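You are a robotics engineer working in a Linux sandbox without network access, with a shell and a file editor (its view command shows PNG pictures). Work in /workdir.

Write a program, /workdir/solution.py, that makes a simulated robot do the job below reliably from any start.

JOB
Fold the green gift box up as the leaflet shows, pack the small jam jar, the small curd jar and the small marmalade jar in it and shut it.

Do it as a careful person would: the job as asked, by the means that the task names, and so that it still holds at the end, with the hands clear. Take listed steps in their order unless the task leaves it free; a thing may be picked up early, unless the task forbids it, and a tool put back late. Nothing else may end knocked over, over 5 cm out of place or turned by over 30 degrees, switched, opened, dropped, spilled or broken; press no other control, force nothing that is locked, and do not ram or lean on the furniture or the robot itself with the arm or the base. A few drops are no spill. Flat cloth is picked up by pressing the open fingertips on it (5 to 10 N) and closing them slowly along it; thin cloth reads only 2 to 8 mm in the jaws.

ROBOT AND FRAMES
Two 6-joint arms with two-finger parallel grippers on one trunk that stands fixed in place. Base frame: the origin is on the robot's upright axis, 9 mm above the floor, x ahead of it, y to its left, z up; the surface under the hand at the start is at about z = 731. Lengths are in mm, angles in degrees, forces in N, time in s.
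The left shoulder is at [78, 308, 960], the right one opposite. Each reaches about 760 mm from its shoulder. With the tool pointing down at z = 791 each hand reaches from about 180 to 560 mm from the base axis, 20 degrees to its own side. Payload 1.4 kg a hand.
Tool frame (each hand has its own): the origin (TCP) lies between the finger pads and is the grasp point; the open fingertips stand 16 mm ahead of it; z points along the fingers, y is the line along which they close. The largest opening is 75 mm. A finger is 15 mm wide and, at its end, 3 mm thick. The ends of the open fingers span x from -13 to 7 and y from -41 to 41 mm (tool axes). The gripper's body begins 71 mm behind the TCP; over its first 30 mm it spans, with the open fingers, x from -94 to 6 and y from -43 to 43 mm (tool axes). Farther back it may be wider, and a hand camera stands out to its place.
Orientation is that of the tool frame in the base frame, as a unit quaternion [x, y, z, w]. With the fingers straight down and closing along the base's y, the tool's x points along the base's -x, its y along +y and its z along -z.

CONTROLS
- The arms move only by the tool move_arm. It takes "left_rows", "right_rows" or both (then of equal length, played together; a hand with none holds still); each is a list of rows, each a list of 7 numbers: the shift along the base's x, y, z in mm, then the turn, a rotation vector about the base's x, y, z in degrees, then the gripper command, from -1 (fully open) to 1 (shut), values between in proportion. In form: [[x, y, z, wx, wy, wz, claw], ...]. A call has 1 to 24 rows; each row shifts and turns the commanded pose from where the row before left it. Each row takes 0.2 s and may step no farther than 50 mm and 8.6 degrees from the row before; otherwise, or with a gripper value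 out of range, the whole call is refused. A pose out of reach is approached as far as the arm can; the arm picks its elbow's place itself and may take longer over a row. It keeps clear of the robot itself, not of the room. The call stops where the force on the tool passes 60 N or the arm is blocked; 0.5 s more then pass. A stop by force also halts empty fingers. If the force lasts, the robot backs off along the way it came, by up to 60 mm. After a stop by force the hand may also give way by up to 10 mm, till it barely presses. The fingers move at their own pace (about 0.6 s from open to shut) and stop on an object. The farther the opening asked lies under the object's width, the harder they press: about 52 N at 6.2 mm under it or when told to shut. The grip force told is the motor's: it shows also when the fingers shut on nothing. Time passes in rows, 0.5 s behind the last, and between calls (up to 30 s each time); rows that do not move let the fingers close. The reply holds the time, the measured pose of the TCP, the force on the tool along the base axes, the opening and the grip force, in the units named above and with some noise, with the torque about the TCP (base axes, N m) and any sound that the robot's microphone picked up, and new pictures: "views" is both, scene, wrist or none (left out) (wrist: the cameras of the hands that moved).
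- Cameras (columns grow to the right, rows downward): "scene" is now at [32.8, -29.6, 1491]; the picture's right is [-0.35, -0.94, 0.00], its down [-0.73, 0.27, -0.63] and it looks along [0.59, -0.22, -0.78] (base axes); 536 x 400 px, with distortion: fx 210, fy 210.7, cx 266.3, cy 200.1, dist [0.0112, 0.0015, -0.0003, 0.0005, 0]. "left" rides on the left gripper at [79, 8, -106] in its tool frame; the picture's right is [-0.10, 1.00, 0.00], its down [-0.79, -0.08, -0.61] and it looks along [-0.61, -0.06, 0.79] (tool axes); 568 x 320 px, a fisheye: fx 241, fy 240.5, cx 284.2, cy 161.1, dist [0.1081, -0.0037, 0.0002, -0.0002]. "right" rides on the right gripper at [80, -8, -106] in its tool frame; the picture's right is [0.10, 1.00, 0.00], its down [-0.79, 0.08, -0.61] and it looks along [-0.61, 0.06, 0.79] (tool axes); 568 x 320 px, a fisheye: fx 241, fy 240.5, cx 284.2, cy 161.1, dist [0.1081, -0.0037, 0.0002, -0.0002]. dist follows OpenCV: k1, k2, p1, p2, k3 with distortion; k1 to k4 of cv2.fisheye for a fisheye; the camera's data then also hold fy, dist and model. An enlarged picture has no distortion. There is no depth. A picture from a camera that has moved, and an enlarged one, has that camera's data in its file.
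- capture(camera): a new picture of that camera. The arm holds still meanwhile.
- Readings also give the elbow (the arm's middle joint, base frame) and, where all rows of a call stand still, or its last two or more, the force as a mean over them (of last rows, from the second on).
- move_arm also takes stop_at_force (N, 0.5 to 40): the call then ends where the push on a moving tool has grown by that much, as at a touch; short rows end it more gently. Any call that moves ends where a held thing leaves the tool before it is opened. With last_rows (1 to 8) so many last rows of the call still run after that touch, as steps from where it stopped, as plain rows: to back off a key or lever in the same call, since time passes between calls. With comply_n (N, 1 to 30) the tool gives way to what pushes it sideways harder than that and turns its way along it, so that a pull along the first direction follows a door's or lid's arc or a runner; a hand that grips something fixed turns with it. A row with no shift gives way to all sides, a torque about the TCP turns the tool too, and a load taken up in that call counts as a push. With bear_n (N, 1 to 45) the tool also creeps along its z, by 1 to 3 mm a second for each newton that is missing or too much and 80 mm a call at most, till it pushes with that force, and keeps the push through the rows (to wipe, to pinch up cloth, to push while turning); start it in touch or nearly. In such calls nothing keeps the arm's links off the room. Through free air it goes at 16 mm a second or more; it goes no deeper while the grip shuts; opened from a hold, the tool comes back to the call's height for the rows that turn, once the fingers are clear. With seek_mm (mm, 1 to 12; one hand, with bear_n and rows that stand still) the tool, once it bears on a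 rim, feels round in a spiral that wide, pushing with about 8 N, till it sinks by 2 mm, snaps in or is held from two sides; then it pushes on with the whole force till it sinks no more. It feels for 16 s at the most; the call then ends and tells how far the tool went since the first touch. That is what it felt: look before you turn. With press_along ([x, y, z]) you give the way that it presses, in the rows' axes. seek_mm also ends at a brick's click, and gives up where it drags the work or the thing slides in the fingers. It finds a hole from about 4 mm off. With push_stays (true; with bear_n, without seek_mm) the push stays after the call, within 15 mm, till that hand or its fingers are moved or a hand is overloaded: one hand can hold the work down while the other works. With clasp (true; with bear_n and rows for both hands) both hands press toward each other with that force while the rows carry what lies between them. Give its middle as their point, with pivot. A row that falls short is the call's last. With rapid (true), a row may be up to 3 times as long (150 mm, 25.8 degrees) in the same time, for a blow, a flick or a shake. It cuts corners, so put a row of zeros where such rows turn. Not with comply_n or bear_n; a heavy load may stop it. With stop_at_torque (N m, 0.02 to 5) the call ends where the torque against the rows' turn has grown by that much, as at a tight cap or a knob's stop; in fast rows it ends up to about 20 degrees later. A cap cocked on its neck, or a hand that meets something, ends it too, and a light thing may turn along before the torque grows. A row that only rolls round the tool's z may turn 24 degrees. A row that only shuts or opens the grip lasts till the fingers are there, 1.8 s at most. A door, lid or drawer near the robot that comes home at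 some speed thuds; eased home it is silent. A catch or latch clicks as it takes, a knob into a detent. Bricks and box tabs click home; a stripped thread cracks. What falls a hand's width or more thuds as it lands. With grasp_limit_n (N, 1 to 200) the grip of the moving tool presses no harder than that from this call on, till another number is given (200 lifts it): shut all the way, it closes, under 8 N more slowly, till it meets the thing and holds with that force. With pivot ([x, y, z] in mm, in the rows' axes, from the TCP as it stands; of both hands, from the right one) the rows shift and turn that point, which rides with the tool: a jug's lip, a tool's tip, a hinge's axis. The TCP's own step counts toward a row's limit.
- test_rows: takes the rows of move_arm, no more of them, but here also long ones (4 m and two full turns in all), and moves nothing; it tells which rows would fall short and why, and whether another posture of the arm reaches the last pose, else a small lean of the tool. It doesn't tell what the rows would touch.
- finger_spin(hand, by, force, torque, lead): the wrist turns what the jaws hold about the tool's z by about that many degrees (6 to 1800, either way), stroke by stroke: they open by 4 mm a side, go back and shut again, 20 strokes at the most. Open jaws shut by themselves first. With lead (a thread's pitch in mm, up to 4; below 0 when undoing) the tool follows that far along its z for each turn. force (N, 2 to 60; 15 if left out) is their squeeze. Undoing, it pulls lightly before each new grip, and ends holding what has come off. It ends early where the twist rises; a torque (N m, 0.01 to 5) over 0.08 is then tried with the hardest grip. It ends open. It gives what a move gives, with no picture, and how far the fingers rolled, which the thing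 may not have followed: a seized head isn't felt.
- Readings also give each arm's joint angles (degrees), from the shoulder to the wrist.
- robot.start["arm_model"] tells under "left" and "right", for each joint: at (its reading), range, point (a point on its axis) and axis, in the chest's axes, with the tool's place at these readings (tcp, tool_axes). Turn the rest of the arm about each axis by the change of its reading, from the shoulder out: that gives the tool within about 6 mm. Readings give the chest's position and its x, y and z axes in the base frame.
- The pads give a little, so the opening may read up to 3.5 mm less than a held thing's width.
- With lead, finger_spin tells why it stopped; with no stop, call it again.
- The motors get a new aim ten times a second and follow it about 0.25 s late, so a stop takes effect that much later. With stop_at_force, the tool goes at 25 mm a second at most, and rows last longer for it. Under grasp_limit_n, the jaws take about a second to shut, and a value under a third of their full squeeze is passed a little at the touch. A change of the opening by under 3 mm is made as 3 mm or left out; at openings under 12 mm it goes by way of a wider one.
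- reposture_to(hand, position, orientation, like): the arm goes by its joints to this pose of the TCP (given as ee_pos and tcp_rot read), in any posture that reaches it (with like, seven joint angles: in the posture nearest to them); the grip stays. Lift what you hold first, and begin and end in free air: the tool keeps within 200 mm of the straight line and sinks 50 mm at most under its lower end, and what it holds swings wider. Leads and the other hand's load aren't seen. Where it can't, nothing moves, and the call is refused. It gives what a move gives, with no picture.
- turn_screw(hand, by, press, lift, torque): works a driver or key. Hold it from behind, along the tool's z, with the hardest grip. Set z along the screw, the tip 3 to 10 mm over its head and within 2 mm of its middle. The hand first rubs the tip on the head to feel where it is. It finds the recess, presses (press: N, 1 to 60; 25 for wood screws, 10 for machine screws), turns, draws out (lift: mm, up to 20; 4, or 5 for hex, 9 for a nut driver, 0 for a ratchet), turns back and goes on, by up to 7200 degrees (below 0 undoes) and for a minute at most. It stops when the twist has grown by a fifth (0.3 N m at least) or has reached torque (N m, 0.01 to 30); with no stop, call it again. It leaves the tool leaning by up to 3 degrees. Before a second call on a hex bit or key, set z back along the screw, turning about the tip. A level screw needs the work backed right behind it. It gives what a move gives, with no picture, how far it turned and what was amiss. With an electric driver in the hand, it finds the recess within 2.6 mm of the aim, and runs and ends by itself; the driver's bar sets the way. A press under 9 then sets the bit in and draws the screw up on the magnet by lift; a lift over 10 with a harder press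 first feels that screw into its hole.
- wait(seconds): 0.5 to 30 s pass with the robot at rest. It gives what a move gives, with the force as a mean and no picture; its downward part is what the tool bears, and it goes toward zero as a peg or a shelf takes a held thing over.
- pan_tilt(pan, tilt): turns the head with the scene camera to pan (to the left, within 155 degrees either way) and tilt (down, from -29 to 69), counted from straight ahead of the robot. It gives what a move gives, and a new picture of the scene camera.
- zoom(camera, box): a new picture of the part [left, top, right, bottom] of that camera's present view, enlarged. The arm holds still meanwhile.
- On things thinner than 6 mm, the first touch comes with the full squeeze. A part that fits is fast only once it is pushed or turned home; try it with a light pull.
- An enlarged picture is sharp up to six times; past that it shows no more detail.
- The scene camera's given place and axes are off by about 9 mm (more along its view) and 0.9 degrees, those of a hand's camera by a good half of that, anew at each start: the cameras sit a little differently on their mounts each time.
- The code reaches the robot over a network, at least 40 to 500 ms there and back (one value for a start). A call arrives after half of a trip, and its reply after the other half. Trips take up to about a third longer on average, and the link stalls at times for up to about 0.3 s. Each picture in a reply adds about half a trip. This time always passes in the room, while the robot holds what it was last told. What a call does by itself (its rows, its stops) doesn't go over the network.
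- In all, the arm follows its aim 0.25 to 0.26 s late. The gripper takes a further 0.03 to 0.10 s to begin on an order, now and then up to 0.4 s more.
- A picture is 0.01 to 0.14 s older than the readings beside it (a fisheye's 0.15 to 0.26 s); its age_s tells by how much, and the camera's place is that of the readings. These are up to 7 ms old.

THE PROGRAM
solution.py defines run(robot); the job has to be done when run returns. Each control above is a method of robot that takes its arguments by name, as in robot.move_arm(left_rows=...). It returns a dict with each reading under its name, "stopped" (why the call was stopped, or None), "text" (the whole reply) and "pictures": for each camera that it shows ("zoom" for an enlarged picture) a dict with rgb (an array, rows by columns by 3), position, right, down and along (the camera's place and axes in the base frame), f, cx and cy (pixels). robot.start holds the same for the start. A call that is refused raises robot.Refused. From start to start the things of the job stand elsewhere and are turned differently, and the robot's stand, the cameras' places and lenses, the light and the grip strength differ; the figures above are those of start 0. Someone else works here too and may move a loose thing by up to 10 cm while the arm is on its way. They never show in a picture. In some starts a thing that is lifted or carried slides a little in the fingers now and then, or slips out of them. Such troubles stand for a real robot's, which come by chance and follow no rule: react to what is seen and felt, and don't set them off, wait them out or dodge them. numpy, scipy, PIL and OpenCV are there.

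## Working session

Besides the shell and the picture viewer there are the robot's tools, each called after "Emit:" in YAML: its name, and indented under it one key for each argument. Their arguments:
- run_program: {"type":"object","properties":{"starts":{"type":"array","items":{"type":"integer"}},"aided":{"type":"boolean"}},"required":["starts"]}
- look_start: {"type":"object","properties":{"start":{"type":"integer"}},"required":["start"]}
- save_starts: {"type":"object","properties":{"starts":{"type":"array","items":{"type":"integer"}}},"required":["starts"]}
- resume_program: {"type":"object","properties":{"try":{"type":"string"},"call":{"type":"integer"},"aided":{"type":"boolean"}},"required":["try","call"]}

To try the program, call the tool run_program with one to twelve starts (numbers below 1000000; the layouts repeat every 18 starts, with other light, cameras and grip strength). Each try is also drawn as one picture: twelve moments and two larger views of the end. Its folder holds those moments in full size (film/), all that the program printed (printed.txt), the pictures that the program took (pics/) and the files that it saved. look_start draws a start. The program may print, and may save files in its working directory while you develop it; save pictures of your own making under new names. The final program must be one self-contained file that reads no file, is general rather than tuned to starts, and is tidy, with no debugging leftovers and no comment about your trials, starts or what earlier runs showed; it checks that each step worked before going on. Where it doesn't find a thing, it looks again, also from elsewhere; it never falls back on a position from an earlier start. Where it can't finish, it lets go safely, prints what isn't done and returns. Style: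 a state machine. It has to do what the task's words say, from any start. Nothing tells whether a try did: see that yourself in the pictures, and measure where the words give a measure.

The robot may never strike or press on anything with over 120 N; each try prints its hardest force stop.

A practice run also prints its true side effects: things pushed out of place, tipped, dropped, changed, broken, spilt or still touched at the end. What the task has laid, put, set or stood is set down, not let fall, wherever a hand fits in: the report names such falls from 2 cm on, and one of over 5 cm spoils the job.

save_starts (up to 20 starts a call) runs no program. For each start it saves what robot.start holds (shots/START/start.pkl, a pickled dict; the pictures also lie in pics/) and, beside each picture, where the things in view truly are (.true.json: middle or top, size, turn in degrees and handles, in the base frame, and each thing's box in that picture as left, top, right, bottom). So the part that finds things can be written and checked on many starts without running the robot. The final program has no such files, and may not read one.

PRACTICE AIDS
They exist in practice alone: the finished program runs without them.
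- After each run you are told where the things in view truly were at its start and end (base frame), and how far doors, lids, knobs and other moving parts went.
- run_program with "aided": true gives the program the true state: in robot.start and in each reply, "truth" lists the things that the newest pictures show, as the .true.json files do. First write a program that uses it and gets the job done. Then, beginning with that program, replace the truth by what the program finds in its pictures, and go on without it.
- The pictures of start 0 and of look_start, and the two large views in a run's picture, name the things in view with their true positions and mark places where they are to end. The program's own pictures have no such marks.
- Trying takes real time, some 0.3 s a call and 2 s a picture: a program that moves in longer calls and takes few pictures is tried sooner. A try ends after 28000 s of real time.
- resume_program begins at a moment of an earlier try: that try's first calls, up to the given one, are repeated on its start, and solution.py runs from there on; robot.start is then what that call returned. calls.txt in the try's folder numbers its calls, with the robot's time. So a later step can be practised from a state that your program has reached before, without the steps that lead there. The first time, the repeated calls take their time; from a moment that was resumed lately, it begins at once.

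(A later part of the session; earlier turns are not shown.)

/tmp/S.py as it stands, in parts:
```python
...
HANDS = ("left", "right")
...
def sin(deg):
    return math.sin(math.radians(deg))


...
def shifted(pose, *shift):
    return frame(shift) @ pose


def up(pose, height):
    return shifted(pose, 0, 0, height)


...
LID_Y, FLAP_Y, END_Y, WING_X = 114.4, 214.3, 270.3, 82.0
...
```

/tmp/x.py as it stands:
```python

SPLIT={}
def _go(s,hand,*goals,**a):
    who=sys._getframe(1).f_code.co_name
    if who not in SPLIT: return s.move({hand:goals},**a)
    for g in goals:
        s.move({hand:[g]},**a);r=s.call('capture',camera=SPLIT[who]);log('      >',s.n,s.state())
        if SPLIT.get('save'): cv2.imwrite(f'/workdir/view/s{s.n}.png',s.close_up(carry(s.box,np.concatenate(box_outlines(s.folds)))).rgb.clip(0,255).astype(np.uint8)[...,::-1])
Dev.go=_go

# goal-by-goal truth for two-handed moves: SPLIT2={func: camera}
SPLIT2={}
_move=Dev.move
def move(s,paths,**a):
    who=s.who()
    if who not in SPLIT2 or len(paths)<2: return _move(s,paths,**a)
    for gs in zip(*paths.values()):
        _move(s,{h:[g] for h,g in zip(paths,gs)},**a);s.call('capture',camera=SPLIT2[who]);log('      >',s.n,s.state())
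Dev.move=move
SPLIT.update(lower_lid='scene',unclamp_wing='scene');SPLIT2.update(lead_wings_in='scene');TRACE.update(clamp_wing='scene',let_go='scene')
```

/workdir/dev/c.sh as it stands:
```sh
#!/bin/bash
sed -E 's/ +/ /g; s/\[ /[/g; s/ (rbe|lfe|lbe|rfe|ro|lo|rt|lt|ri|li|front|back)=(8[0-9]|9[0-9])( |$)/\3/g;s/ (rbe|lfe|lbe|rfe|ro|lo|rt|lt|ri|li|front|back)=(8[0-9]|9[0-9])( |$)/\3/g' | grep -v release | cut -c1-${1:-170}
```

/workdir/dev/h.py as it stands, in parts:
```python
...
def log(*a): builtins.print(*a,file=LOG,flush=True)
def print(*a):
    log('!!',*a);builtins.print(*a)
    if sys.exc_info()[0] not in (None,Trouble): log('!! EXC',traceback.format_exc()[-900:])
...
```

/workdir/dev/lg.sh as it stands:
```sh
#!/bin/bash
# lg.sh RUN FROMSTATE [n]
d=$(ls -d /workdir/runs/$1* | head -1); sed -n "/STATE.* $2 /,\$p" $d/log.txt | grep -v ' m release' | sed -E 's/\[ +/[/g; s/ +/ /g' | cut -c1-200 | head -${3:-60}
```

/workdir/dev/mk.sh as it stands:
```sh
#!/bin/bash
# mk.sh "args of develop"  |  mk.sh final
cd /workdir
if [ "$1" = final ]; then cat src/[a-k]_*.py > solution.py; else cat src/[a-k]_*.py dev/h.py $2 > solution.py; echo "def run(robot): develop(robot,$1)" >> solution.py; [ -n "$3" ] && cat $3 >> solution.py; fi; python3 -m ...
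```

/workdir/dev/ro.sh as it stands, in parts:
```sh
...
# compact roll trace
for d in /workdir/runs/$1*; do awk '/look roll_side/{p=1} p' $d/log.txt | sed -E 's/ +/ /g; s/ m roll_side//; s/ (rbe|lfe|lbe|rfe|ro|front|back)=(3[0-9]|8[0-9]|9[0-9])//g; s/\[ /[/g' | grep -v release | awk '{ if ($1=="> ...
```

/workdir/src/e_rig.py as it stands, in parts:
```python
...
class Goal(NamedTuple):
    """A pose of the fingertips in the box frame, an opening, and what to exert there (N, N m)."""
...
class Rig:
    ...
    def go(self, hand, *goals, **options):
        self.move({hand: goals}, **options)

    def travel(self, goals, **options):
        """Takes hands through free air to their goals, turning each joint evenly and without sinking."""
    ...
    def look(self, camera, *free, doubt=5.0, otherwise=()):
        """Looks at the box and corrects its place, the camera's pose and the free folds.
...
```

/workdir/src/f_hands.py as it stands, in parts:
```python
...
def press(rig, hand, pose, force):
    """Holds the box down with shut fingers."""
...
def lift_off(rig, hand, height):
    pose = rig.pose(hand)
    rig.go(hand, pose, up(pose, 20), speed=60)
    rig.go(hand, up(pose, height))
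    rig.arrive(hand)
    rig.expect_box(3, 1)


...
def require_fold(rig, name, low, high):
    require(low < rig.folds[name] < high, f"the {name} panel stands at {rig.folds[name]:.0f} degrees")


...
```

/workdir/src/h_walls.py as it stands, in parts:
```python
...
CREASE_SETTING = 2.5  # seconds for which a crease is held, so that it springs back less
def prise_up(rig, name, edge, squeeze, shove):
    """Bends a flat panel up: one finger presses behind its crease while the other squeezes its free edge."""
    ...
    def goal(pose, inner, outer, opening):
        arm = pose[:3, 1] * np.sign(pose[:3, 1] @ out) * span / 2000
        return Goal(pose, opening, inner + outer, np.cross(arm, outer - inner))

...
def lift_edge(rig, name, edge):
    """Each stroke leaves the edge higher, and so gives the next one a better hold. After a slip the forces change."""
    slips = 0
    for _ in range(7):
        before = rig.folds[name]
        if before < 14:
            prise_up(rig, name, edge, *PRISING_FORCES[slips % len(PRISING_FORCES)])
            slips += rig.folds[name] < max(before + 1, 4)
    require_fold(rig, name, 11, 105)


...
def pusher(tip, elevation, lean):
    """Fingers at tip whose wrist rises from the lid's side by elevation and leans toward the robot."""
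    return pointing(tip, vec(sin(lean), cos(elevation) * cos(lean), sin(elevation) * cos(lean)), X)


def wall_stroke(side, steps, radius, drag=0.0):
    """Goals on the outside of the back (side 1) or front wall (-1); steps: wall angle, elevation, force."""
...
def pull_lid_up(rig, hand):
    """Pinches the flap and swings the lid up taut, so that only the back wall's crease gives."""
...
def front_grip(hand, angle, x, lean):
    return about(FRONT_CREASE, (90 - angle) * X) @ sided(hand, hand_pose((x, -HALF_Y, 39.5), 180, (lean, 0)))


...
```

```bash
cd /workdir; grep -E ' m |^ +>' runs/144_start101/log.txt | grep -v 'press\|pinch\|release\|lift_off' | sed -E 's/ +/ /g; s/\[ /[/g; s/ (rbe|lfe|lbe|rfe|ro|lo|rt|lt|ri|li|front|back)=[0-9]+//g' | awk '/ m /{m=$0; next} {print m " ||" $0}' | sed -E 's/ > [0-9]+//' | cut -c1-170; sed -n '1,214p' src/g_plan.py
```

```text
 547 m _go R[57 44 122] lag[-3 -2 6] F[-1 0 0] w36.4 || box 448 -10 -96 rw=133 lw=53 lid=-14 flap=68
 549 m _go R[71 41 124] lag[-1 1 4] F[1 0 1] w46.5 || box 448 -10 -96 rw=111 lw=53 lid=-15 flap=68
 551 m _go R[127 44 128] lag[0 1 -1] F[1 0 0] w46.5 || box 448 -11 -96 rw=74 lw=53
 553 m _go R[189 -16 140] lag[1 1 0] F[0 0 0] w46.5 || box 448 -11 -96 lw=53 rw=74 lid=-19 flap=68
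 574 m lead_wings_in L[-53 37 113] lag[1 3 15] F[1 -1 0] w24.8 R[53 36 116] lag[-1 4 12] F[0 0 -1] w24.8 || box 405 4 -99 lw=152 rw=144 lid=-16 flap=68
 576 m lead_wings_in L[-52 24 110] lag[0 3 13] F[0 0 -1] w24.8 R[53 22 113] lag[-1 4 10] F[0 0 -1] w24.8 || box 402 5 -99 lw=153 rw=144 lid=-4 flap=68
 578 m lead_wings_in L[-52 9 103] lag[0 4 12] F[0 -1 -1] w24.8 R[54 9 105] lag[-2 5 9] F[-1 1 -1] w24.8 || box 400 5 -98 lw=152 rw=143 lid=11 flap=68
 580 m lead_wings_in L[-52 -1 94] lag[0 3 10] F[0 -1 -1] w24.8 R[53 -3 96] lag[-1 5 9] F[-1 0 -2] w24.8 || box 399 6 -98 lw=152 rw=142 lid=26 flap=68
 582 m lead_wings_in L[-51 -7 85] lag[0 2 7] F[1 0 -2] w24.8 R[53 -9 86] lag[-1 3 5] F[-1 0 -2] w24.8 || box 399 6 -98 lw=152 rw=143 lid=40 flap=68
 584 m _go L[-58 -5 92] lag[0 3 6] F[-2 0 1] w36.0 || box 399 9 -104 lw=136 rw=143 lid=34 flap=68
 586 m _go L[-76 -3 95] lag[1 0 3] F[-1 -1 1] w45.8 || box 399 9 -104 rw=143 lw=112 lid=34 flap=68
 588 m _go L[-134 1 100] lag[1 -1 0] F[0 -1 0] w45.8 || box 399 9 -104 rw=143 lw=91 lid=34 flap=68
 590 m _go L[-190 -13 142] lag[0 -2 -2] F[0 0 0] w45.8 || box 399 9 -104 rw=143 lid=34 flap=68 lw=91
 597 m _go R[66 -2 89] lag[-4 -1 8] F[1 -1 0] w38.1 || box 384 14 -114 rw=116 lw=91 lid=24 flap=68
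 599 m _go R[84 -10 103] lag[-2 -4 2] F[2 -1 1] w61.9 || box 383 14 -115 rw=85 lw=91 lid=20 flap=68
 601 m _go R[79 -17 109] lag[-2 -6 4] F[1 -1 -1] w69.6 || box 383 14 -115 lw=91 rw=85 lid=27 flap=68
 603 m _go R[74 -12 71] lag[2 -13 -5] F[0 -2 -3] w69.6 || box 382 14 -115 lw=94 rw=88 lid=53
 605 m _go R[83 -14 106] lag[1 -2 -2] F[0 -1 0] w69.6 || box 382 14 -115 lw=91 rw=85 lid=26 flap=68
 607 m _go R[96 -10 117] lag[1 1 0] F[1 0 1] w69.6 || box 382 14 -115 lw=91 rw=85 lid=18
 609 m _go R[165 15 117] lag[0 4 1] F[0 0 0] w69.6 || box 382 14 -115 lw=91 rw=85 lid=18 flap=68
 611 m _go R[189 -17 140] lag[1 2 0] F[0 0 0] w69.6 || box 382 14 -115 lw=91 lid=18 rw=85 flap=68


# ---------------------------------------------------------------- where to work

class Plan(NamedTuple):
    """The long walls are raised with the lid toward the right; then the box is turned to face the robot."""
    sideways: np.ndarray
    facing: np.ndarray


FLAT_CORNERS = np.concatenate(box_outlines({}))
BALANCE = vec(0, 55, 0)  # the flat blank's centre of mass
# Points of the box frame that need the table under them, and the room that the hands need.
SIDEWAYS_SUPPORT = at_height(both_halves([(60, -150), (75, -50), (75, 50), (50, 300)]), 0)
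FACING_SUPPORT = at_height(both_halves([(93, -65), (93, 50)]), 0)
SIDEWAYS_LANE = at_height([(30, -190), (30, 435), (-80, 435), (-110, -190)], 0)
SIDEWAYS_ROOM = at_height(both_halves([(80, -190), (235, -50), (235, 50), (110, 420)]), 0)
FACING_ROOM = at_height(both_halves([(120, -130), (345, -80), (345, 70), (295, 115), (120, 240)]), 0)


def offset(place, other):
    """Distance and turn from one place of the box to another."""
    return np.linalg.norm((other - place)[:2, 3]), abs(wrap(heading(other) - heading(place)))


def blank_path(table, first, last):
    """Places through which the flat blank can slide without touching the leaflet."""
    distance, angle = offset(first, last)
    path = [first]
    for share in np.linspace(0, 1, math.ceil(max(distance / 25, angle / 6)) + 1)[1:]:
        place = between(first, last, share)
        while table.leaflet_gap(carry(place, FLAT_CORNERS)).min() < 12:
            place = shifted(place, *(-3 * table.frame[:3, 0]))
        path.append(place)
    return path


def make_plan(table, blank):
    def best_place(wish, support, room):
        def place(change):
            return frame((*(wish[:2] + change[:2]), blank[2, 3]), turn((wish[2] + change[2]) * Z))

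        def cost(change):
            lacking = (max(0, -table.margin(carry(place(change), support)).min())
                       + max(0, -table.leaflet_gap(carry(place(change), room)).min()))
            return np.sum((change / (30, 25, 4)) ** 2) + 2 * lacking

        changes = itertools.product(range(-40, 91, 10), range(-45, 46, 15), range(-9, 10, 3))
        return place(min(map(np.array, changes), key=cost))

    return Plan(best_place(vec(395, 0, -175), SIDEWAYS_SUPPORT, SIDEWAYS_ROOM),
                best_place(vec(420, 0, -90), FACING_SUPPORT, FACING_ROOM))


def work_area(table, blank, plan):
    """The outline of all that the blank and the hands sweep."""
    points = [carry(place, FLAT_CORNERS) for place in blank_path(table, blank, plan.sideways)]
    points += [carry(between(plan.sideways, plan.facing, share), FACING_ROOM * (0.75 + 0.25 * share))
               for share in (0, 0.5, 1)] + [carry(plan.sideways, SIDEWAYS_LANE)]
    return list(map(hull, points))


def hull(points):
    return cv2.convexHull(points[:, :2].astype(np.float32))


def gap_to(area, point):
    return -max(cv2.pointPolygonTest(part, (float(point[0]), float(point[1])), True) for part in area)


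# ---------------------------------------------------------------- sliding the flat blank
# Two fingertips glide on the table in opposite corners of the blank's outline and take it along.
# A corner is given as the place where a finger lands and the place where it then sits.

FRONT_CORNER, BACK_CORNER = vec((152, -67), (142, -57)), vec((152, 67), (142, 57))
WING_CORNER, FLAP_CORNER = vec((130, 123), (106, 118)), vec((93, 219), (82, 211))
NOTCH = vec((0, -123), (0, -108))
CORNER_PAIRS = [(a * (side, 1), b * (-side, 1)) for side in (1, -1) for pair in (
    (FRONT_CORNER, BACK_CORNER), (FRONT_CORNER, WING_CORNER), (FRONT_CORNER, FLAP_CORNER),
    (WING_CORNER, WING_CORNER), (NOTCH, WING_CORNER), (NOTCH, FLAP_CORNER)) for a, b in (pair, pair[::-1])]


def gliding(hand, place, spot):
    tip = carry(place, (*spot, 0))
    toe, reach = outward(hand, tip)
    lean = max(0, reach - 465) / 4.3 - np.clip((290 - tip[0]) / 1.7, 0, 40)
    return leaning(hand, tip + 6 * abs(sin(lean)) * Z, lean, -toe)


class Style(NamedTuple):
    """How far gliding fingers may lean, sink and pull out of a corner, and how much that has to gain."""
    lean: float
    wedge: float
    pull: float
    price: float


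STYLES = Style(17, 0.42, 0.2, 0), Style(27, 0.5, 0.2, 12), Style(27, 0.5, 1, 30), Style(38, 0.7, 0.2, 35)


def can_glide(table, pair, first, last, style):
    """Whether the fingers get the blank from place to place.

    One that is pushed ahead of its wrist would wedge, and the notch doesn't keep the other one in its corner.
    """
    tips, notched = [], any(spot[0] == 0 for spot, _ in pair)
    for hand, (spot, _) in zip(HANDS, pair):
        pose = gliding(hand, last, spot)
        tips.append(pose[:3, 3])
        if (joint_margin(hand, pose) < 4 or pose[2, 2] > -cos(style.lean) or pose[0, 3] < 245
                or table.margin(tips[-1]) < 20 or table.leaflet_gap(carry(pose, HAND_CORNERS)).min() < 10):
            return False
        levers = tip_levers(hand, joints_for(hand, pose))[0]
        sinking, step = (levers[:, 2] / STIFFNESS) @ levers, carry(last, (*spot, 0)) - carry(first, (*spot, 0))
        length = np.linalg.norm(step)
        if (sinking @ step > sinking[2] * (style.wedge * length + 1)
                or notched and np.sign(spot[0]) * step @ last[:3, 0] > style.pull * length + 1):
            return False
    return tips[0][1] - tips[1][1] > 215


class Slide(NamedTuple):
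    remaining: float
    corners: dict
    path: list


def remoteness(place, target):
    return math.hypot(*vec(*offset(place, target)) * (1, 4))


def possible_slides(table, blank, target, style):
    """For the straight way, and for ways that pass nearer to the robot, the slide that gets farthest."""
    least_margin = min(45, table.margin(carry(blank, BALANCE)) - 1)
    for detour in (0, 25, 60, 120):
        path, slides = blank_path(table, blank, shifted(target, -detour, 0, 0)), []
        for pair in CORNER_PAIRS:
            for count, (first, last) in enumerate(zip([blank] + path, path), 1):
                if table.margin(carry(last, BALANCE)) < least_margin or not can_glide(table, pair, first, last, style):
                    break
                slides.append(Slide(remoteness(last, target), dict(zip(HANDS, pair)), path[:count]))
        if slides:
            yield min(slides, key=lambda slide: slide.remaining)


def best_slide(table, blank, target):
    """The slide that promises most together with the next one; None if none gets nearer."""
    best, least = None, math.inf
    for style in STYLES:
        for slide in possible_slides(table, blank, target, style) if least > style.price else ():
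            if slide.remaining < remoteness(blank, target) - 8:
                after = [following.remaining for following in possible_slides(table, slide.path[-1], target, style)]
                prospect = min(after + [slide.remaining]) + 0.2 * slide.remaining + style.price
                if prospect < least:
                    best, least = slide, prospect
    return best


def spanned_by(a, b):
    """The frame on the table midway between two points, with x along them."""
    return frame((*(a + b) / 2, 0), turn(math.degrees(math.atan2(*(b - a)[::-1])) * Z))


def slide_blank(rig, corners, path):
    def pose(hand, place, seated):
        return inverse(rig.box) @ gliding(hand, place, corners[hand][seated])

    rig.travel({hand: Goal(up(pose(hand, rig.box, 0), 70), 0) for hand in HANDS})
    for hand in HANDS:
        rig.look(hand)
    require(offset(rig.box, path[0])[0] < 30, "the blank has moved")
    path[0] = rig.box
    rig.move({hand: [up(pose(hand, rig.box, 0), 12)] for hand in HANDS})
    rig.settle(*HANDS, tolerance=3)
    rig.move({hand: [Goal(pose(hand, rig.box, 0), push=-3 * Z)] for hand in HANDS}, speed=40)

    floor, drag = {hand: -rig.lag(hand)[2] for hand in HANDS}, dict.fromkeys(HANDS, 2.0)

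    def glide(place, ways):
        """Each finger learns from its lag how hard the table drags at it."""
        goals = {}
        for hand, way in ways.items():
            seated = pose(hand, place, 1)
            inward = unit((seated - pose(hand, place, 0))[:3, 3]) + unit((pose(OTHER[hand], place, 1) - seated)[:3, 3])
            down = 2.8 - 0.8 * (rig.box[0, :3] @ way)
            goals[hand] = [Goal(up(seated, floor[hand]), push=drag[hand] * way + 0.75 * inward - down * Z)]
        rig.move(goals, speed=60)
        for hand, way in ways.items():
            drag[hand] = np.clip(drag[hand] + 0.09 * rig.lag(hand) @ way, 0.2, 7)

    places = path[:1] + [between(a, b, share) for a, b in zip(path, path[1:]) for share in (0.5, 1)]
    for place in places:
        steps = {hand: (pose(hand, place, 1) - rig.goal[hand].pose)[:3, 3] * (1, 1, 0) for hand in HANDS}
        ways = {hand: step / max(3, np.linalg.norm(step)) for hand, step in steps.items()}
        for _ in range(4):
            glide(place, ways)
            if max(rig.lag(hand) @ ways[hand] for hand in HANDS) < (4 if place is places[-1] else 10):
                break
    place = (spanned_by(*(rig.pose(hand)[:2, 3] for hand in HANDS))
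             @ inverse(spanned_by(*(corners[hand][1] for hand in HANDS))))
    rig.move({hand: [rig.pose(hand), up(rig.pose(hand), 15), up(rig.pose(hand), 80)] for hand in HANDS})
    rig.expect_box(10, 4, rig.box @ place)
    for hand in HANDS:
        rig.look(hand)


def place_blank(job):
    rig, target = job.rig, job.plan.sideways
    for _ in range(6):
        slide = remoteness(rig.box, target) > 22 and best_slide(job.table, rig.box, target)
        if not slide:
            break
        slide_blank(rig, slide.corners, slide.path)
    require(remoteness(rig.box, target) < 50, "the blank doesn't slide to its place")
```

```bash
cd /workdir; sed -n '/ 55[5-9] /,/ 574 /p;/ 590 /,/ 598 /p' runs/144_start101/log.txt | grep -v 'pinch\|let_go' | dev/c.sh 140; for s in 91 94 96 98 100 76; do grep -E 'STATE.* (WINGS|FLAP|LID|TUCK|SHUT) ' runs/143_start$s/log.txt | sed -E 's/STATE [0-9]+ ([A-Z]+) box ([-0-9]+ [-0-9]+ [-0-9]+)(.*( lid=[-0-9]+))?.*/\1 \2\4/' | tr '\n' '|'; echo; done; cat dev/montage.py | head -30; ls runs/143_start97/film
```

```text
 555 look unclamp_wing r #2 217/264 err[-10. 1.2] -1.1 lid=-18/-19 rw=86/74
 556 m _go L[-93 -16 78] lag[0 1 0] F[-1 0 1] w0.0
 557 m _go L[-94 -16 119] lag[0 1 -1] F[-1 0 0] w0.0
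 558 m _go L[-192 -13 139] lag[2 -2 1] F[0 0 1] w0.0
 559 m _go R[44 -54 83] lag[1 1 2] F[0 0 -1] w37.4
 561 m _go R[44 -54 39] lag[1 2 0] F[-1 0 -1] w37.4
 562 m _go R[44 -53 37] lag[1 1 2] F[0 0 0] w2.4
 563 m _go R[47 -58 35] lag[-2 6 5] F[1 0 -12] w2.4
 564 m _go L[-165 66 122] lag[1 -2 2] F[0 1 0] w45.8
 565 look clamp_wing l #6 123/139 err[-8.3 -1. ] -1.3 lid=-20/-19 lw=53/53 rw=86/74
 566 m _go L[-52 45 119] lag[0 -4 8] F[1 -1 0] w24.8
 567 m _go R[45 -57 37] lag[1 1 -2] F[0 0 -2] w30.4
 568 m _go R[69 -57 123] lag[1 0 0] F[0 0 2] w30.4
 570 m _go R[164 44 129] lag[1 -1 -1] F[0 0 0] w45.5
 571 look clamp_wing r #7 127/154 err[-8.4 -1.4] -0.9 lid=-11/-14 rw=85/74
 572 m _go R[51 40 123] lag[1 1 5] F[0 -1 -1] w24.8
 573 look lead_wings_in r #9 103/133 err[-10.6 -2.9] -0.7 lid=-12/-17
 574 m lead_wings_in L[-53 37 113] lag[1 3 15] F[1 -1 0] w24.8 R[53 36 116] lag[-1 4 12] F[0 0 -1] w24.8
 590 m _go L[-190 -13 142] lag[0 -2 -2] F[0 0 0] w45.8
 > 591 box 399 9 -104 rw=143 lid=34 flap=68 lw=91
 592 look unclamp_wing l #10 176/191 err[-11.2 -4.7] -0.4 lid=35/34 lw=90/91
 593 m _go L[-88 -5 80] lag[0 1 0] F[1 0 -1] w0.0
 594 look press l #11 214/254 err[-9.6 -3.8] 0.4
 595 m _go L[-88 -8 66] lag[0 4 0] F[1 1 -4] w0.0
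 596 m _go L[-91 -11 60] lag[3 7 6] F[1 0 -26] w0.0
 597 m _go R[66 -2 89] lag[-4 -1 8] F[1 -1 0] w38.1
 > 598 box 384 14 -114 rw=116 lw=91 lfe=90 lid=24 flap=68
WINGS 405 11 -91|FLAP 409 19 -96 lid=-37|LID 410 18 -96|TUCK 405 18 -97 lid=35|SHUT 405 18 -96|
WINGS 400 8 -90|FLAP 405 2 -88 lid=-36|LID 406 2 -88|TUCK 397 -1 -92 lid=40|SHUT 397 -1 -92|
WINGS 403 8 -90|FLAP 405 9 -90|LID 406 9 -90 lid=-15|TUCK 403 6 -94 lid=42|SHUT 404 6 -94 lid=92|
WINGS 403 3 -93|FLAP 407 6 -95|LID 407 6 -95|TUCK 398 5 -100 lid=41|SHUT 398 5 -100|
WINGS 414 9 -91|FLAP 415 12 -93 lid=-41|LID 421 10 -93 lid=-16|LID 411 1 -89 lid=-17|TUCK 383 5 -91 lid=40|SHUT 385 3 -90 lid=89|
WINGS 415 2 -89|FLAP 415 8 -91 lid=-40|LID 419 5 -91|
import sys, numpy as np
from PIL import Image, ImageDraw
def montage(files, out, cols=3, scale=1.0, labels=None, crop=None):
    ims=[Image.open(f).convert('RGB') if isinstance(f,str) else Image.fromarray(f) for f in files]
    if crop: ims=[i.crop(crop) for i in ims]
    ims=[i.resize((int(i.width*scale),int(i.height*scale)),Image.LANCZOS) for i in ims]
    w=max(i.width for i in ims);h=max(i.height for i in ims)
    rows=(len(ims)+cols-1)//cols
    M=Image.new('RGB',(w*cols,h*rows))
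    for k,i in enumerate(ims):
        d=ImageDraw.Draw(i); d.text((3,3),str(labels[k]) if labels else (files[k][-30:] if isinstance(files[k],str) else str(k)),fill=(255,255,0))
        M.paste(i,((k%cols)*w,(k//cols)*h))
    M.save(out)
if __name__=='__main__':
    montage(sys.argv[4:],sys.argv[1],int(sys.argv[2]),float(sys.argv[3]))
00_0s.png
01_7s.png
02_18s.png
03_40s.png
04_54s.png
05_70s.png
06_83s.png
07_99s.png
08_111s.png
09_131s.png
10_146s.png
11_154s.png
```

```bash
cd /workdir; grep -E '^ *(45|46|50|55|60|65|66)[ :.]' runs/143_start97/calls.txt | cut -c1-60; python3 -c "
from PIL import Image;print(Image.open('runs/143_start97/film/05_70s.png').size)"; python3 dev/montage.py view/m.png 3 0.75 runs/143_start97/film/0[567]_*.png; for d in runs/1[2-4]*_start*; do grep -q 'box 508 75' $d/log.txt 2>/dev/null && { echo $d; grep -A1 'STATE.*CLEAR' $d/log.txt | tail -1; grep -E 'm slide_blank|look slide_blank l' $d/log.txt | sed -n '4p;5p;6p' | dev/c.sh 130; grep -m3 'm glide' $d/log.txt | dev/c.sh 130| tail -2; }; done
```

```text
45 75.0 s move_arm
46 76.8 s move_arm
50 81.6 s move_arm
55 86.8 s move_arm
60 91.8 s move_arm
65 96.9 s move_arm
66 98.9 s move_arm
(640, 400)
runs/120_start7
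  plan [455.  15.] -172 [460.   0.] -90 table 355 15 [-655.  595.] [ 469. -298.  110.]
 31 m slide_blank L[154 -66 -1] lag[-2 -1 1] F[0 0 -4] w0.0 R[-93 221 -1] lag[0 -2 1] F[0 0 -4] w0.0
 44 m slide_blank L[154 61 79] lag[0 2 1] F[0 0 2] w0.0 R[-174 201 77] lag[1 -1 2] F[0 0 2] w0.0
 45 look slide_blank l #5 286/345 err[4.1 -0.7] 0.0
 33 m glide L[144 -51 -1] lag[0 5 -3] F[-1 4 -4] w0.0 R[-91 218 -1] lag[-1 -7 -2] F[-1 -2 -4] w0.0
 34 m glide L[143 -46 0] lag[3 11 -5] F[-1 5 -5] w0.0 R[-94 217 -1] lag[-10 -7 -5] F[-3 -2 -4] w0.0
runs/122_start43
  plan [445.   0.] -172 [450.   0.] -90 table 350 13 [-635.  615.] [ 473. -275.  135.]
 30 m slide_blank R[-93 219 11] lag[0 0 1] F[0 0 0] w0.0
 31 m slide_blank L[3 -120 0] lag[-3 -3 2] F[-1 0 -4] w0.0 R[-93 219 -1] lag[0 0 1] F[0 0 -4] w0.0
 50 m slide_blank L[83 26 78] lag[0 1 1] F[0 0 2] w0.0 R[-189 190 81] lag[-1 -2 -1] F[0 0 1] w0.0
 33 m glide L[4 -109 0] lag[2 8 0] F[2 4 -4] w0.0 R[-90 214 0] lag[-2 -1 0] F[-1 -1 -3] w0.0
 34 m glide L[9 -99 0] lag[3 4 0] F[2 4 -4] w0.0 R[-96 215 -1] lag[-5 0 0] F[-2 -1 -3] w0.0
runs/129_start61
  plan [445.   0.] -172 [450.   0.] -90 table 350 14 [-645.  600.] [ 473. -284.  125.]
 29 m slide_blank L[0 -123 13] lag[0 0 1] F[0 0 0] w0.0
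 30 m slide_blank L[4 -120 0] lag[-4 -3 1] F[-1 0 -4] w0.0 R[-90 222 -2] lag[-3 -3 2] F[0 0 -3] w0.0
 50 m slide_blank L[105 51 77] lag[0 1 2] F[0 0 2] w0.0 R[-194 192 77] lag[1 -1 3] F[0 0 2] w0.0
 32 m glide L[5 -109 0] lag[0 7 -1] F[1 4 -5] w0.0 R[-93 218 -2] lag[0 -5 -1] F[-1 -1 -4] w0.0
 33 m glide L[7 -104 -1] lag[3 9 -1] F[2 5 -4] w0.0 R[-95 218 -2] lag[-8 -3 -2] F[-3 -1 -4] w0.0
runs/129_start79
  plan [445.   0.] -172 [440.  15.] -90 table 345 14 [-645.  595.] [ 472. -288.  121.]
 42 m slide_blank L[6 -120 1] lag[-6 -3 1] F[-1 0 -5] w0.0 R[-92 221 -1] lag[-1 -2 1] F[0 0 -4] w0.0
 62 m slide_blank L[89 46 78] lag[0 -2 2] F[0 -1 2] w0.0 R[-203 170 80] lag[-1 -3 1] F[0 0 2] w0.0
 63 look slide_blank l #5 240/245 err[-4.5 -10.3] 0.5
 44 m glide L[7 -114 1] lag[-1 12 -1] F[2 5 -4] w0.0 R[-90 213 -1] lag[-2 0 -1] F[-1 -1 -3] w0.0
 45 m glide L[11 -101 0] lag[0 5 0] F[2 5 -4] w0.0 R[-99 213 -1] lag[-2 1 -1] F[-2 -1 -3] w0.0
runs/143_start97
  plan [445.   0.] -172 [440.  15.] -90 table 345 14 [-645.  595.] [ 470. -289.  116.]
 45 m slide_blank L[5 -120 1] lag[-5 -3 1] F[-1 0 -5] w0.0 R[-92 221 -1] lag[-1 -2 1] F[0 0 -4] w0.0
 66 m slide_blank L[89 42 81] lag[-1 0 0] F[0 0 2] w0.0 R[-191 173 83] lag[0 0 -2] F[0 -1 0] w0.0
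 47 m glide L[6 -113 2] lag[0 12 -1] F[1 5 -4] w0.0 R[-81 208 0] lag[-11 5 -1] F[-2 0 -3] w0.0
 48 m glide L[7 -110 1] lag[-1 8 -1] F[2 5 -5] w0.0 R[-84 208 0] lag[-8 5 -1] F[-3 0 -3] w0.0
```

View /workdir/view/m.png

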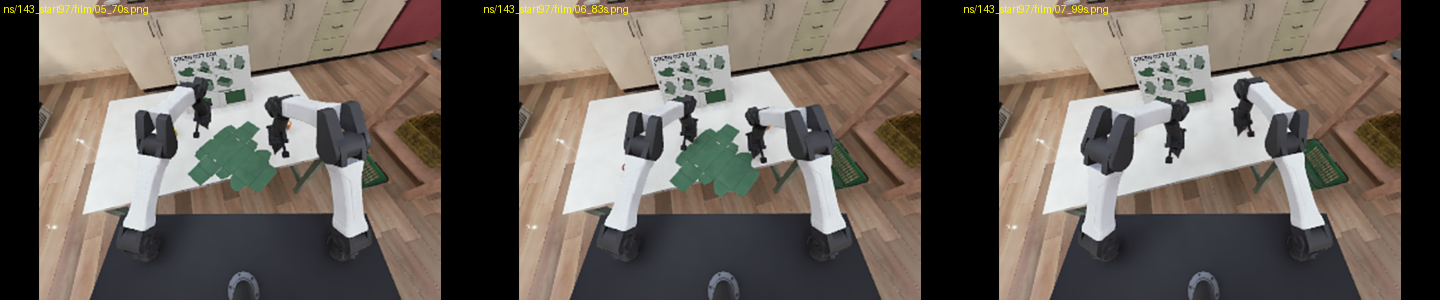

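```bash
cd /workdir; dev/lg.sh 143_start95 LEFT_ROLL 58 | grep -v 'let_go\|pinch_front\|search_box' | dev/c.sh 135; for d in runs/1{22,29,39,40,43}_start*; do s=${d##*start}; echo "$((s%18)) $s:$(grep 'look prise_up' $d/log.txt | grep -c 'front=')/$(grep 'look prise_up' $d/log.txt | grep -c 'flap=')"; done | sort -n -s -k1,1 | awk '{a[$1]=a[$1]" "$2} END{for(i=0;i<18;i++) print i, a[i]}'
```

```text
STATE 723 LEFT_ROLL box 425 4 -86 lt=2 ro=36 lo=37
 724 m finish_side R[188 -15 156] lag[2 0 -1] F[0 0 0] w30.4
 725 m pull_back_upright R[94 20 103] lag[0 -1 1] F[0 0 0] w30.4
 726 look pull_back_upright r #144 337/403 err[-2.6 -0.4] -1.5 front=89/88 back=64/65 rbe=80/80
 727 m pull_back_upright R[96 41 39] lag[0 -3 0] F[0 0 0] w30.4
 728 m pull_back_upright R[95 40 39] lag[0 -1 1] F[0 0 0] w30.4
 729 m pull_back_upright R[95 40 39] lag[0 -1 1] F[0 0 0] w2.1
 730 m pull_back_upright R[85 8 19] lag[-4 14 9] F[0 0 -16] w2.1
 731 m pull_back_upright R[90 20 29] lag[0 4 2] F[0 1 -3] w2.1
 734 look pull_back_upright r #145 376/403 err[-5. -2.] -0.9 front=89/88 back=79/80 rbe=80/80
!! Trying to roll the left side wall in: the back panel stands at 79 degrees.
STATE 742 RECOVER box 427 10 -90 flap=10 lid=-30 ro=35
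STATE 745 TURN box 427 10 -90 lo=35 ro=35
STATE 745 SIDES box 427 10 -90 lo=35 ro=35
STATE 745 LEFT_ROLL box 427 10 -90 lo=35 ro=35
 746 m finish_side R[189 -14 154] lag[1 -1 1] F[-1 0 -1] w44.1
 747 m pull_back_upright R[93 11 100] lag[2 -2 -1] F[0 0 0] w31.1
 748 look pull_back_upright r #151 345/377 err[-3.4 -1.9] -0.9 front=88/88 back=80/80 rbe=81/80
 749 m pull_back_upright R[96 28 34] lag[-2 1 0] F[-1 1 -1] w31.1
 750 m pull_back_upright R[94 30 34] lag[1 -2 0] F[0 0 -1] w2.1
 751 m pull_back_upright R[84 11 21] lag[-3 11 7] F[0 0 -16] w2.1
 752 m pull_back_upright R[90 25 31] lag[0 -1 0] F[0 0 -2] w2.1
 755 look pull_back_upright r #152 396/427 err[-3.3 -2.3] -1.6 front=88/88 back=80/80 rbe=80/80
 760 m hold_front R[48 -59 36] lag[-3 6 4] F[0 1 -13] w2.4
 761 m roll_side L[-243 -4 130] lag[0 -1 -1] F[1 0 -1] w45.1
 762 m roll_side L[-189 -8 35] lag[-2 1 1] F[-1 -1 0] w39.2
 763 look roll_side l #154 145/185 err[-0.9 -1.2] -1.5 front=89/90 back=78/79 lo=35/35 lt=1/1 li=-1/1
 764 m roll_side L[-76 -12 53] lag[-2 10 6] F[1 0 -3] w51.1 R[50 -60 36] lag[-5 7 4] F[-1 1 -13] w2.4
 765 look roll_side l #155 188/244 err[-2.1 -2. ] -1.1 lbe=83/96 lo=90/90 lt=64/70 li=13/13
 766 m roll_side L[-78 -2 8] lag[-2 5 4] F[0 0 -2] w30.4 R[49 -59 36] lag[-4 6 4] F[0 0 -13] w2.4
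 767 m roll_side L[-87 0 11] lag[-3 3 3] F[0 0 2] w8.8 R[51 -59 36] lag[-6 7 4] F[0 0 -13] w2.4
 768 m roll_side L[-92 -1 9] lag[2 4 2] F[-7 1 -10] w8.8 R[53 -59 35] lag[-8 6 5] F[3 0 -13] w2.4
 769 m roll_side L[-97 -2 6] lag[3 5 0] F[-8 1 -9] w18.5 R[52 -60 35] lag[-7 7 5] F[4 0 -13] w2.4
 770 m roll_side L[-88 3 90] lag[-2 0 0] F[-1 0 1] w30.1 R[51 -59 35] lag[-6 7 4] F[0 0 -13] w2.4
 771 look require_rolled l #156 206/250 err[0.3 -0.7] -0.9 lo=52/52 lt=37/41 li=68/63
!! Trying to roll the left side wall in: the left outer panel stands at 52 degrees.
STATE 779 RECOVER box 425 7 -92 li=63 ro=35 lt=41 lid=-30
STATE 782 TURN box 425 7 -92 lt=41 li=63 lo=52 ro=35
STATE 782 SIDES box 425 7 -92 lt=41 li=63 lo=52 ro=35
STATE 782 LEFT_ROLL box 425 7 -92 lt=41 li=63 lo=52 ro=35
 783 m finish_side R[189 -14 153] lag[1 -1 2] F[0 0 0] w16.4
 784 m pull_back_upright R[92 11 99] lag[3 -2 0] F[0 0 0] w32.5
 785 look pull_back_upright r #163 326/379 err[-3.3 -1.5] -1.3 front=88/88 back=79/80 rbe=80/80
 786 m pull_back_upright R[97 28 33] lag[-2 1 2] F[0 0 -1] w32.5
 787 m pull_back_upright R[95 30 34] lag[-1 -1 1] F[0 0 0] w32.5
 788 m pull_back_upright R[95 30 34] lag[0 -1 1] F[0 0 0] w2.1
0  36:3/2 72:3/3
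1  55:4/3 91:3/3 91:3/3
2  56:3/2 74:4/2
3  57:3/2 75:3/3 75:3/3 93:3/3
4  40:3/3 76:17/0 76:18/2 76:7/3 94:4/3
5  41:3/2 59:4/16 77:11/0 59:4/7 77:21/7 59:5/7 95:27/2
6  42:3/2 78:20/0 78:7/5 96:3/3
7  43:0/0 61:3/3 79:3/3 97:0/0
8  44:3/2 80:20/2 80:3/2 98:4/3
9  63:3/2 81:4/2 99:3/2
10  64:3/3 82:3/3 100:3/2
11  47:3/3 65:3/3 83:5/2 101:6/4
12  48:3/2 84:11/2 102:4/3
13  49:4/3 67:3/3
14  50:3/3 68:3/3
15  51:3/5 87:4/3
16  52:3/2 88:3/3
17  71:4/2 89:3/2
```

```bash
cd /workdir; for s in 59 76 91 94 95 96 98 99 100 101 102; do d=runs/143_start$s; echo "$s $(grep 'look raise_back' $d/log.txt | grep -oE 'back=[0-9/]+' | tr '\n' ' ') | $(grep 'look pull_back' $d/log.txt | head -2 | grep -oE 'back=[0-9/]+' | tr '\n' ' ') $(grep 'look require_rolled l' $d/log.txt | head -1 | grep -oE 'lt=[0-9/]+') $(grep 'm raise_back R.*L' $d/log.txt | sed -n 4p | dev/c.sh 100 | cut -d' ' -f5-)"; done; grep -E 'look prise_up' runs/143_start95/log.txt | grep -oE '(front|flap)=[-0-9/]+' | sed 's/.*\///' | tr '\n' ' '; dev/lg.sh 143_start95 EDGES 30 | sed -n '6,13p;19,26p' | dev/c.sh 110
```

```text
59 back=83/85  | back=67/69 back=82/85  lt=80/13 R[-16 -8 23] lag[-14 7 6] F[0 -10 -24] w0.0 L[-24 -25 0] lag[2 1 4] F[0 5 -21] w0.
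76 back=82/83  | back=66/67 back=83  lt=80/82 R[-19 -13 22] lag[-11 12 7] F[1 -6 -20] w0.0 L[-23 -26 -1] lag[1 2 5] F[0 4 -20] w
91 back=85/87  | back=69/71 back=85  lt=80/82 R[-22 -6 18] lag[-8 5 10] F[1 -10 -23] w0.0 L[-19 -21 1] lag[-3 -3 3] F[0 3 -20] w
94 back=84/85  | back=68/70 back=84/86  lt=80/81 R[-22 -4 23] lag[-8 3 5] F[0 -12 -25] w0.0 L[-23 -24 0] lag[1 0 4] F[0 4 -21] w0.0
95 back=78/79  | back=64/65 back=79/80  lt=37/41 R[-21 -13 28] lag[-9 12 0] F[0 -8 -22] w0.0 L[-28 -31 -1] lag[6 7 5] F[0 5 -21] w0
96 back=84/85  | back=68/69 back=85  lt=80/90 R[-20 -9 24] lag[-10 7 5] F[0 -11 -24] w0.0 L[-17 -24 -1] lag[-5 0 5] F[0 3 -20] w
98 back=84/86  | back=68/70 back=83/85  lt=80/74 R[-18 -7 21] lag[-12 6 7] F[1 -10 -24] w0.0 L[-14 -27 -2] lag[-8 3 6] F[0 3 -21] w
99 back=85/86  | back=68/70 back=83  lt=80/14 R[-22 -10 21] lag[-8 9 7] F[0 -10 -23] w0.0 L[-21 -27 1] lag[-1 3 3] F[0 5 -22] w0
100 back=85/86  | back=69/70 back=84/86  lt=80/80 R[-23 -10 19] lag[-7 9 10] F[1 -8 -21] w0.0 L[-23 -23 2] lag[1 -1 2] F[0 4 -22] w0
101 back=84/86  | back=68/69 back=84/86  lt=80/83 R[-17 -14 19] lag[-13 12 10] F[1 -6 -20] w0.0 L[-22 -25 -1] lag[0 1 5] F[0 3 -20] 
102 back=85/87  | back=69/70 back=83/85  lt=80/12 R[-23 -8 18] lag[-7 7 10] F[1 -9 -22] w0.0 L[-19 -25 1] lag[-3 1 3] F[0 4 -22] w0.
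0 1 0 2 2 3 4 5 4 4 5 5 6 6 7 9 9 11 12 12 10 12 14 13 14 14 15 9 14  113 m prise_up R[30 -84 16] lag[0 1 -1] F[0 0 1] w74.5
 114 m prise_up R[33 -81 1] lag[-3 -2 2] F[0 -1 -3] w74.5
 115 m prise_up R[40 -81 -8] lag[-10 -2 11] F[0 -1 -26] w74.5
 116 m prise_up R[40 -77 -12] lag[-10 -3 14] F[1 0 -30] w71.4
 117 m prise_up R[48 -54 -5] lag[-18 -26 12] F[1 -4 -22] w61.9
 118 m prise_up R[51 -49 -2] lag[-21 -30 14] F[1 -4 -23] w59.8
 119 m prise_up R[52 -46 1] lag[-22 -31 16] F[1 -5 -23] w60.2
 120 m prise_up R[45 -58 9] lag[-15 -20 7] F[-1 -5 -11] w74.9
 126 m prise_up R[32 -81 0] lag[-2 -2 2] F[0 0 -3] w74.9
 127 m prise_up R[34 -81 -8] lag[-4 -2 9] F[0 -1 -26] w74.9
 128 m prise_up R[36 -80 -10] lag[-6 -1 12] F[0 -1 -30] w71.0
 129 m prise_up R[40 -60 -4] lag[-10 -20 11] F[1 -4 -21] w66.1
 130 m prise_up R[42 -55 -1] lag[-12 -24 12] F[1 -4 -21] w64.8
 131 m prise_up R[44 -45 -2] lag[-14 -33 17] F[1 -5 -21] w22.8
 132 m prise_up R[42 -63 11] lag[-12 -15 5] F[-1 -3 -10] w74.5
 133 m prise_up R[30 -86 81] lag[0 -1 0] F[0 0 -1] w74.9
```

```bash
cd /workdir; cat > /tmp/p.py <<'E'
import re,glob,collections
P=((10,2),(10,2),(14,7),(8,2),(14,2))
for d in sorted(glob.glob('runs/14[03]_start*')):
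    rows=collections.defaultdict(list);est={'front':0,'flap':0};tru=dict(est);sl=dict(est);w=[]
    for l in open(d+'/log.txt'):
        if 'STATE' in l and 'EDGES' in l: sl={'front':0,'flap':0}
        if 'm prise_up' in l:
            m=re.search(r'R\[.*?lag\[ *(-?\d+) +(-?\d+) +(-?\d+)\] F\[ *(-?\d+) +(-?\d+) +(-?\d+)\] w([\d.]+)',l)
            if int(m[6])<-16: w.append((float(m[7]),int(m[2])))
        m=re.search(r'look prise_up.* (front|flap)=(-?\d+)/(-?\d+)',l)
        if m and w:
            n=m[1];e,t=int(m[2]),int(m[3])
            rows[n,P[sl[n]%5]].append(f'{t-tru[n]:+d}({"/".join(str(round(x[0])) for x in w[2:])})')
            sl[n]+=e<max(est[n]+1,4);est[n]=e;tru[n]=t;w=[]
    if sum(map(len,rows.values()))>9:
        print(d[5:])
        for k,v in sorted(rows.items()): print('  ',*k,*v[:7])
E
python3 /tmp/p.py
```

```text
140_start59
   flap (8, 2) +2(65/62/54) +1(61/54)
   flap (10, 2) +0(54) +0(68/49)
   flap (14, 7) +8(67/65/58) +0(64/56) +1(64/56)
   front (10, 2) +7(70/70/65) +1(71/68/60) +4(71/68/61) +2(66/62/58)
140_start76
   flap (10, 2) +8(70/69/45) +5(66/65/62)
   front (8, 2) +1(70/69/49) +0(68/67/48) +2(69/68/67) +0(67/66/65)
   front (10, 2) +2(68/68/47) +2(69/56) -1(69/68/52) +1(68/68/49) +1(67/67/50) +1(66/66/13) +0(70/69/68)
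   front (14, 2) +0(68/66/31)
   front (14, 7) -1(63/59/59) -1(62/60/59)
140_start77
   flap (10, 2) +0(71/54) +0(68/47)
   flap (14, 7) +5(68/61/54) +3(69/61/54) +3(68/60/54) +0(67/53) +3(68/64/53)
   front (8, 2) +1(65/64/36) +1(71/56) +2(60/59/57) +1(60/59/57)
   front (10, 2) +0(71/54) +3(71/71/47) +2(71/68/44) +1(70/66/51) +1(68/65/44) +1(71/65/44) -3(59/58/58)
   front (14, 2) -1(60/60/43)
   front (14, 7) +0(60/59/59) +0(60/59/57) +0(59/58/58) +2(68/65/60) -1(68/64/58)
140_start78
   flap (10, 2) +0(69/51) +0(67/52)
   flap (14, 7) +8(67/65/57) +4(64/63/58) +3(64/62/56)
   front (8, 2) +0(71/65/14)
   front (10, 2) +0(70/57/25) +0(71/69/44)
   front (14, 2) +5(71/60/60) +4(64/60/60) +3(60/59/59)
   front (14, 7) +1(70/24)
143_start101
   flap (10, 2) +8(66/62/59) +2(66/60/54) +4(63/60/54) +2(64/58/52)
   front (10, 2) +0(70/46) +4(72/71/57) +5(70/68/67) +1(71/66/60) +0(61/60/60)
   front (14, 7) +4(70/69/68)
143_start59
   flap (8, 2) +1(66/57/52) +2(57)
   flap (10, 2) +0(65/50) +0(62/50)
   flap (14, 7) +6(69/63/54) +4(66/58/54) +1(64/54)
   front (10, 2) +7(70/69/63) +2(69/63/59) +3(68/65/59) +2(68/62/57) +3(63/60/58)
143_start76
   flap (10, 2) +8(67/67/47) +4(66/66/60) +3(66/63/57)
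   front (8, 2) +3(68/67/66)
   front (10, 2) +5(70/69/69) +3(66/66/65) +1(66/66/60) +2(68/67/66) +1(66/66/59)
   front (14, 7) -2(62/59/59)
143_start95
   flap (10, 2) +9(69/69/67) +5(69/68/66)
   front (8, 2) +2(67/66/42) +1(67/62/62) +0(64/60/60)
   front (10, 2) +0(62/60/60) +1(66/65/23) +1(63/60/60) +1(66/65/64) +1(61/60/60) -1(63/63/60) +1(64/60/60)
   front (14, 2) +0(67/66/33) +1(66/65/38) +0(65/61/60)
   front (14, 7) -1(60/59/59) +0(59/57) +0(63/60/59) +1(64/61/58)
```

```bash
cd /workdir; cat > /tmp/e.py <<'E'
import sys; sys.path.insert(0,'dev'); from ed import F
h=F('h_')
h.rep("while angle < 24 and","while angle < 40 and")
# back wall: repeat the creasing stroke
h.cut("def raise_back(job):","def front_grip(",'''def crease_back(rig, hand, other):
    """A finger gets behind the wall and folds it far over, while the other hand holds the blank against it."""
    rig.go(hand, pusher((-30, 170, 25), 33, 10), speed=120)
    rig.go(hand, *wall_stroke(1, [(25, 30, 0), (45, 30, 1), (65, 32, 2)], 58), speed=80)
    hold = rig.goal[other]
    for steps in ([(78, 32, 3), (90, 32, 4), (100, 33, 8), (112, 36, 11)], [(124, 41, 11), (136, 46, 12)],
                  [(146, 50, 21), (157, 53, 29)]):
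        counter = [hold._replace(push=hold.push + 0.4 * force * sin(angle) * Y) for angle, _, force in steps]
        rig.move({hand: wall_stroke(1, steps, 59, 0.15), other: counter}, speed=70, rest=1)
    time.sleep(CREASE_SETTING)
    back = wall_stroke(1, [(148, 52, 9), (130, 46, 3), (105, 38, 1), (85, 33, 0), (65, 30, 0)], 58)
    rig.move({hand: back, other: [hold]}, speed=100)
    rig.folds.update({f"{side} back ear": -35 for side in HANDS}, back=82, lid=-32)
    rig.go(hand, shifted(back[-1].pose, 0, 130, 30))


def raise_back(job):
    """A wall that rests short of upright would later keep the side walls from locking, and is creased again."""
    rig, hand, other = job.rig, "right", "left"
    hold, outside = pusher((-22, -24, 4), 107, 7), Goal(pusher((0, END_Y + 10, 85), 33, 10), 0)
    for _ in range(3):
        if rig.folds["back"] > 81.5:
            break
        rig.travel({hand: outside, other: Goal(up(hold, 90), 0)})
        press(rig, other, hold, 22)
        if rig.folds["back"] < 28:
            pull_lid_up(rig, hand)
            rig.go(hand, outside, speed=120)
        before = dict(rig.folds)
        crease_back(rig, hand, other)
        lift_off(rig, other, 100)
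        rig.look(other, "front", "back", "lid", "flap", doubt=8, otherwise=[before])
    require_fold(rig, "back", 70, 105)


''')
E
python3 /tmp/e.py; grep -E 'STATE.*(EDGES|FRONT|BACK|TURN)' runs/143_start95/log.txt | head -8 | cut -c1-90; dev/lg.sh 143_start95 BACK 26 | tail -14 | dev/c.sh 130; echo "TRACE.update(prise_up='right')" > /tmp/x.py; sed -i 's/for _ in range(7):/for _ in range(STROKES):/' src/h_walls.py; echo "STROKES=3" >> /tmp/x.py
```

```text
STATE 108 EDGES box 396 5 -173 
STATE 248 EDGES box 396 0 -173 front=4
STATE 367 EDGES box 408 -7 -173 front=6
STATE 498 EDGES box 396 -2 -172 front=12
STATE 601 FRONT box 357 -125 176 flap=14
STATE 617 BACK box 354 -126 176 front=88 lfe=-40 rfe=-40
STATE 639 TURN box 356 -109 178 front=80 flap=10 back=79 lid=-31 lfe=-40 lbe=-17 rfe=-40
STATE 745 TURN box 427 10 -90 lo=35 lfe=90 ro=35 rfe=90
 629 m pull_lid_up R[7 221 173] lag[1 0 1] F[0 1 2] w24.1
 630 m raise_back R[-32 170 25] lag[2 0 0] F[0 0 0] w0.0
 631 m raise_back R[-29 78 52] lag[-1 2 0] F[1 0 1] w0.0
 632 m raise_back R[-25 23 61] lag[-5 11 -4] F[1 -3 -1] w0.0 L[-28 -33 -1] lag[6 9 5] F[1 5 -21] w0.0
 633 m raise_back R[-24 1 50] lag[-6 11 -4] F[0 -4 -6] w0.0 L[-28 -33 -1] lag[6 9 5] F[1 4 -21] w0.0
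 634 m raise_back R[-21 -13 28] lag[-9 12 0] F[0 -8 -22] w0.0 L[-28 -31 -1] lag[6 7 5] F[0 5 -21] w0.0
 635 m raise_back R[-31 79 51] lag[1 0 1] F[1 1 1] w0.0 L[-28 -33 -1] lag[6 9 5] F[1 0 -21] w0.0
 636 m raise_back R[-32 210 81] lag[2 0 2] F[1 1 1] w0.0
 637 m lift_off L[-26 -36 15] lag[-2 2 4] F[-1 -1 2] w0.0
 638 m lift_off L[-29 -35 98] lag[1 2 1] F[0 0 1] w0.0
 639 look raise_back l #111 163/195 err[-4.5 -2.8] -0.8 front=80/80 back=78/79 lid=-28/-31 flap=11/10 lbe=-35/-17
STATE 639 TURN box 356 -109 178 flap=10 back=79 lid=-31 lfe=-40 lbe=-17 rfe=-40
 640 m turn_box L[128 -545 240] lag[1 -1 0] F[0 0 -1] w0.0
 641 m turn_box R[28 19 238] lag[2 1 2] F[0 0 1] w0.0
```

```bash
cd /workdir; dev/mk.sh "resume=('143_start95',248),until='FRONT',most=1" /tmp/x.py
```

```text
(no output)
```

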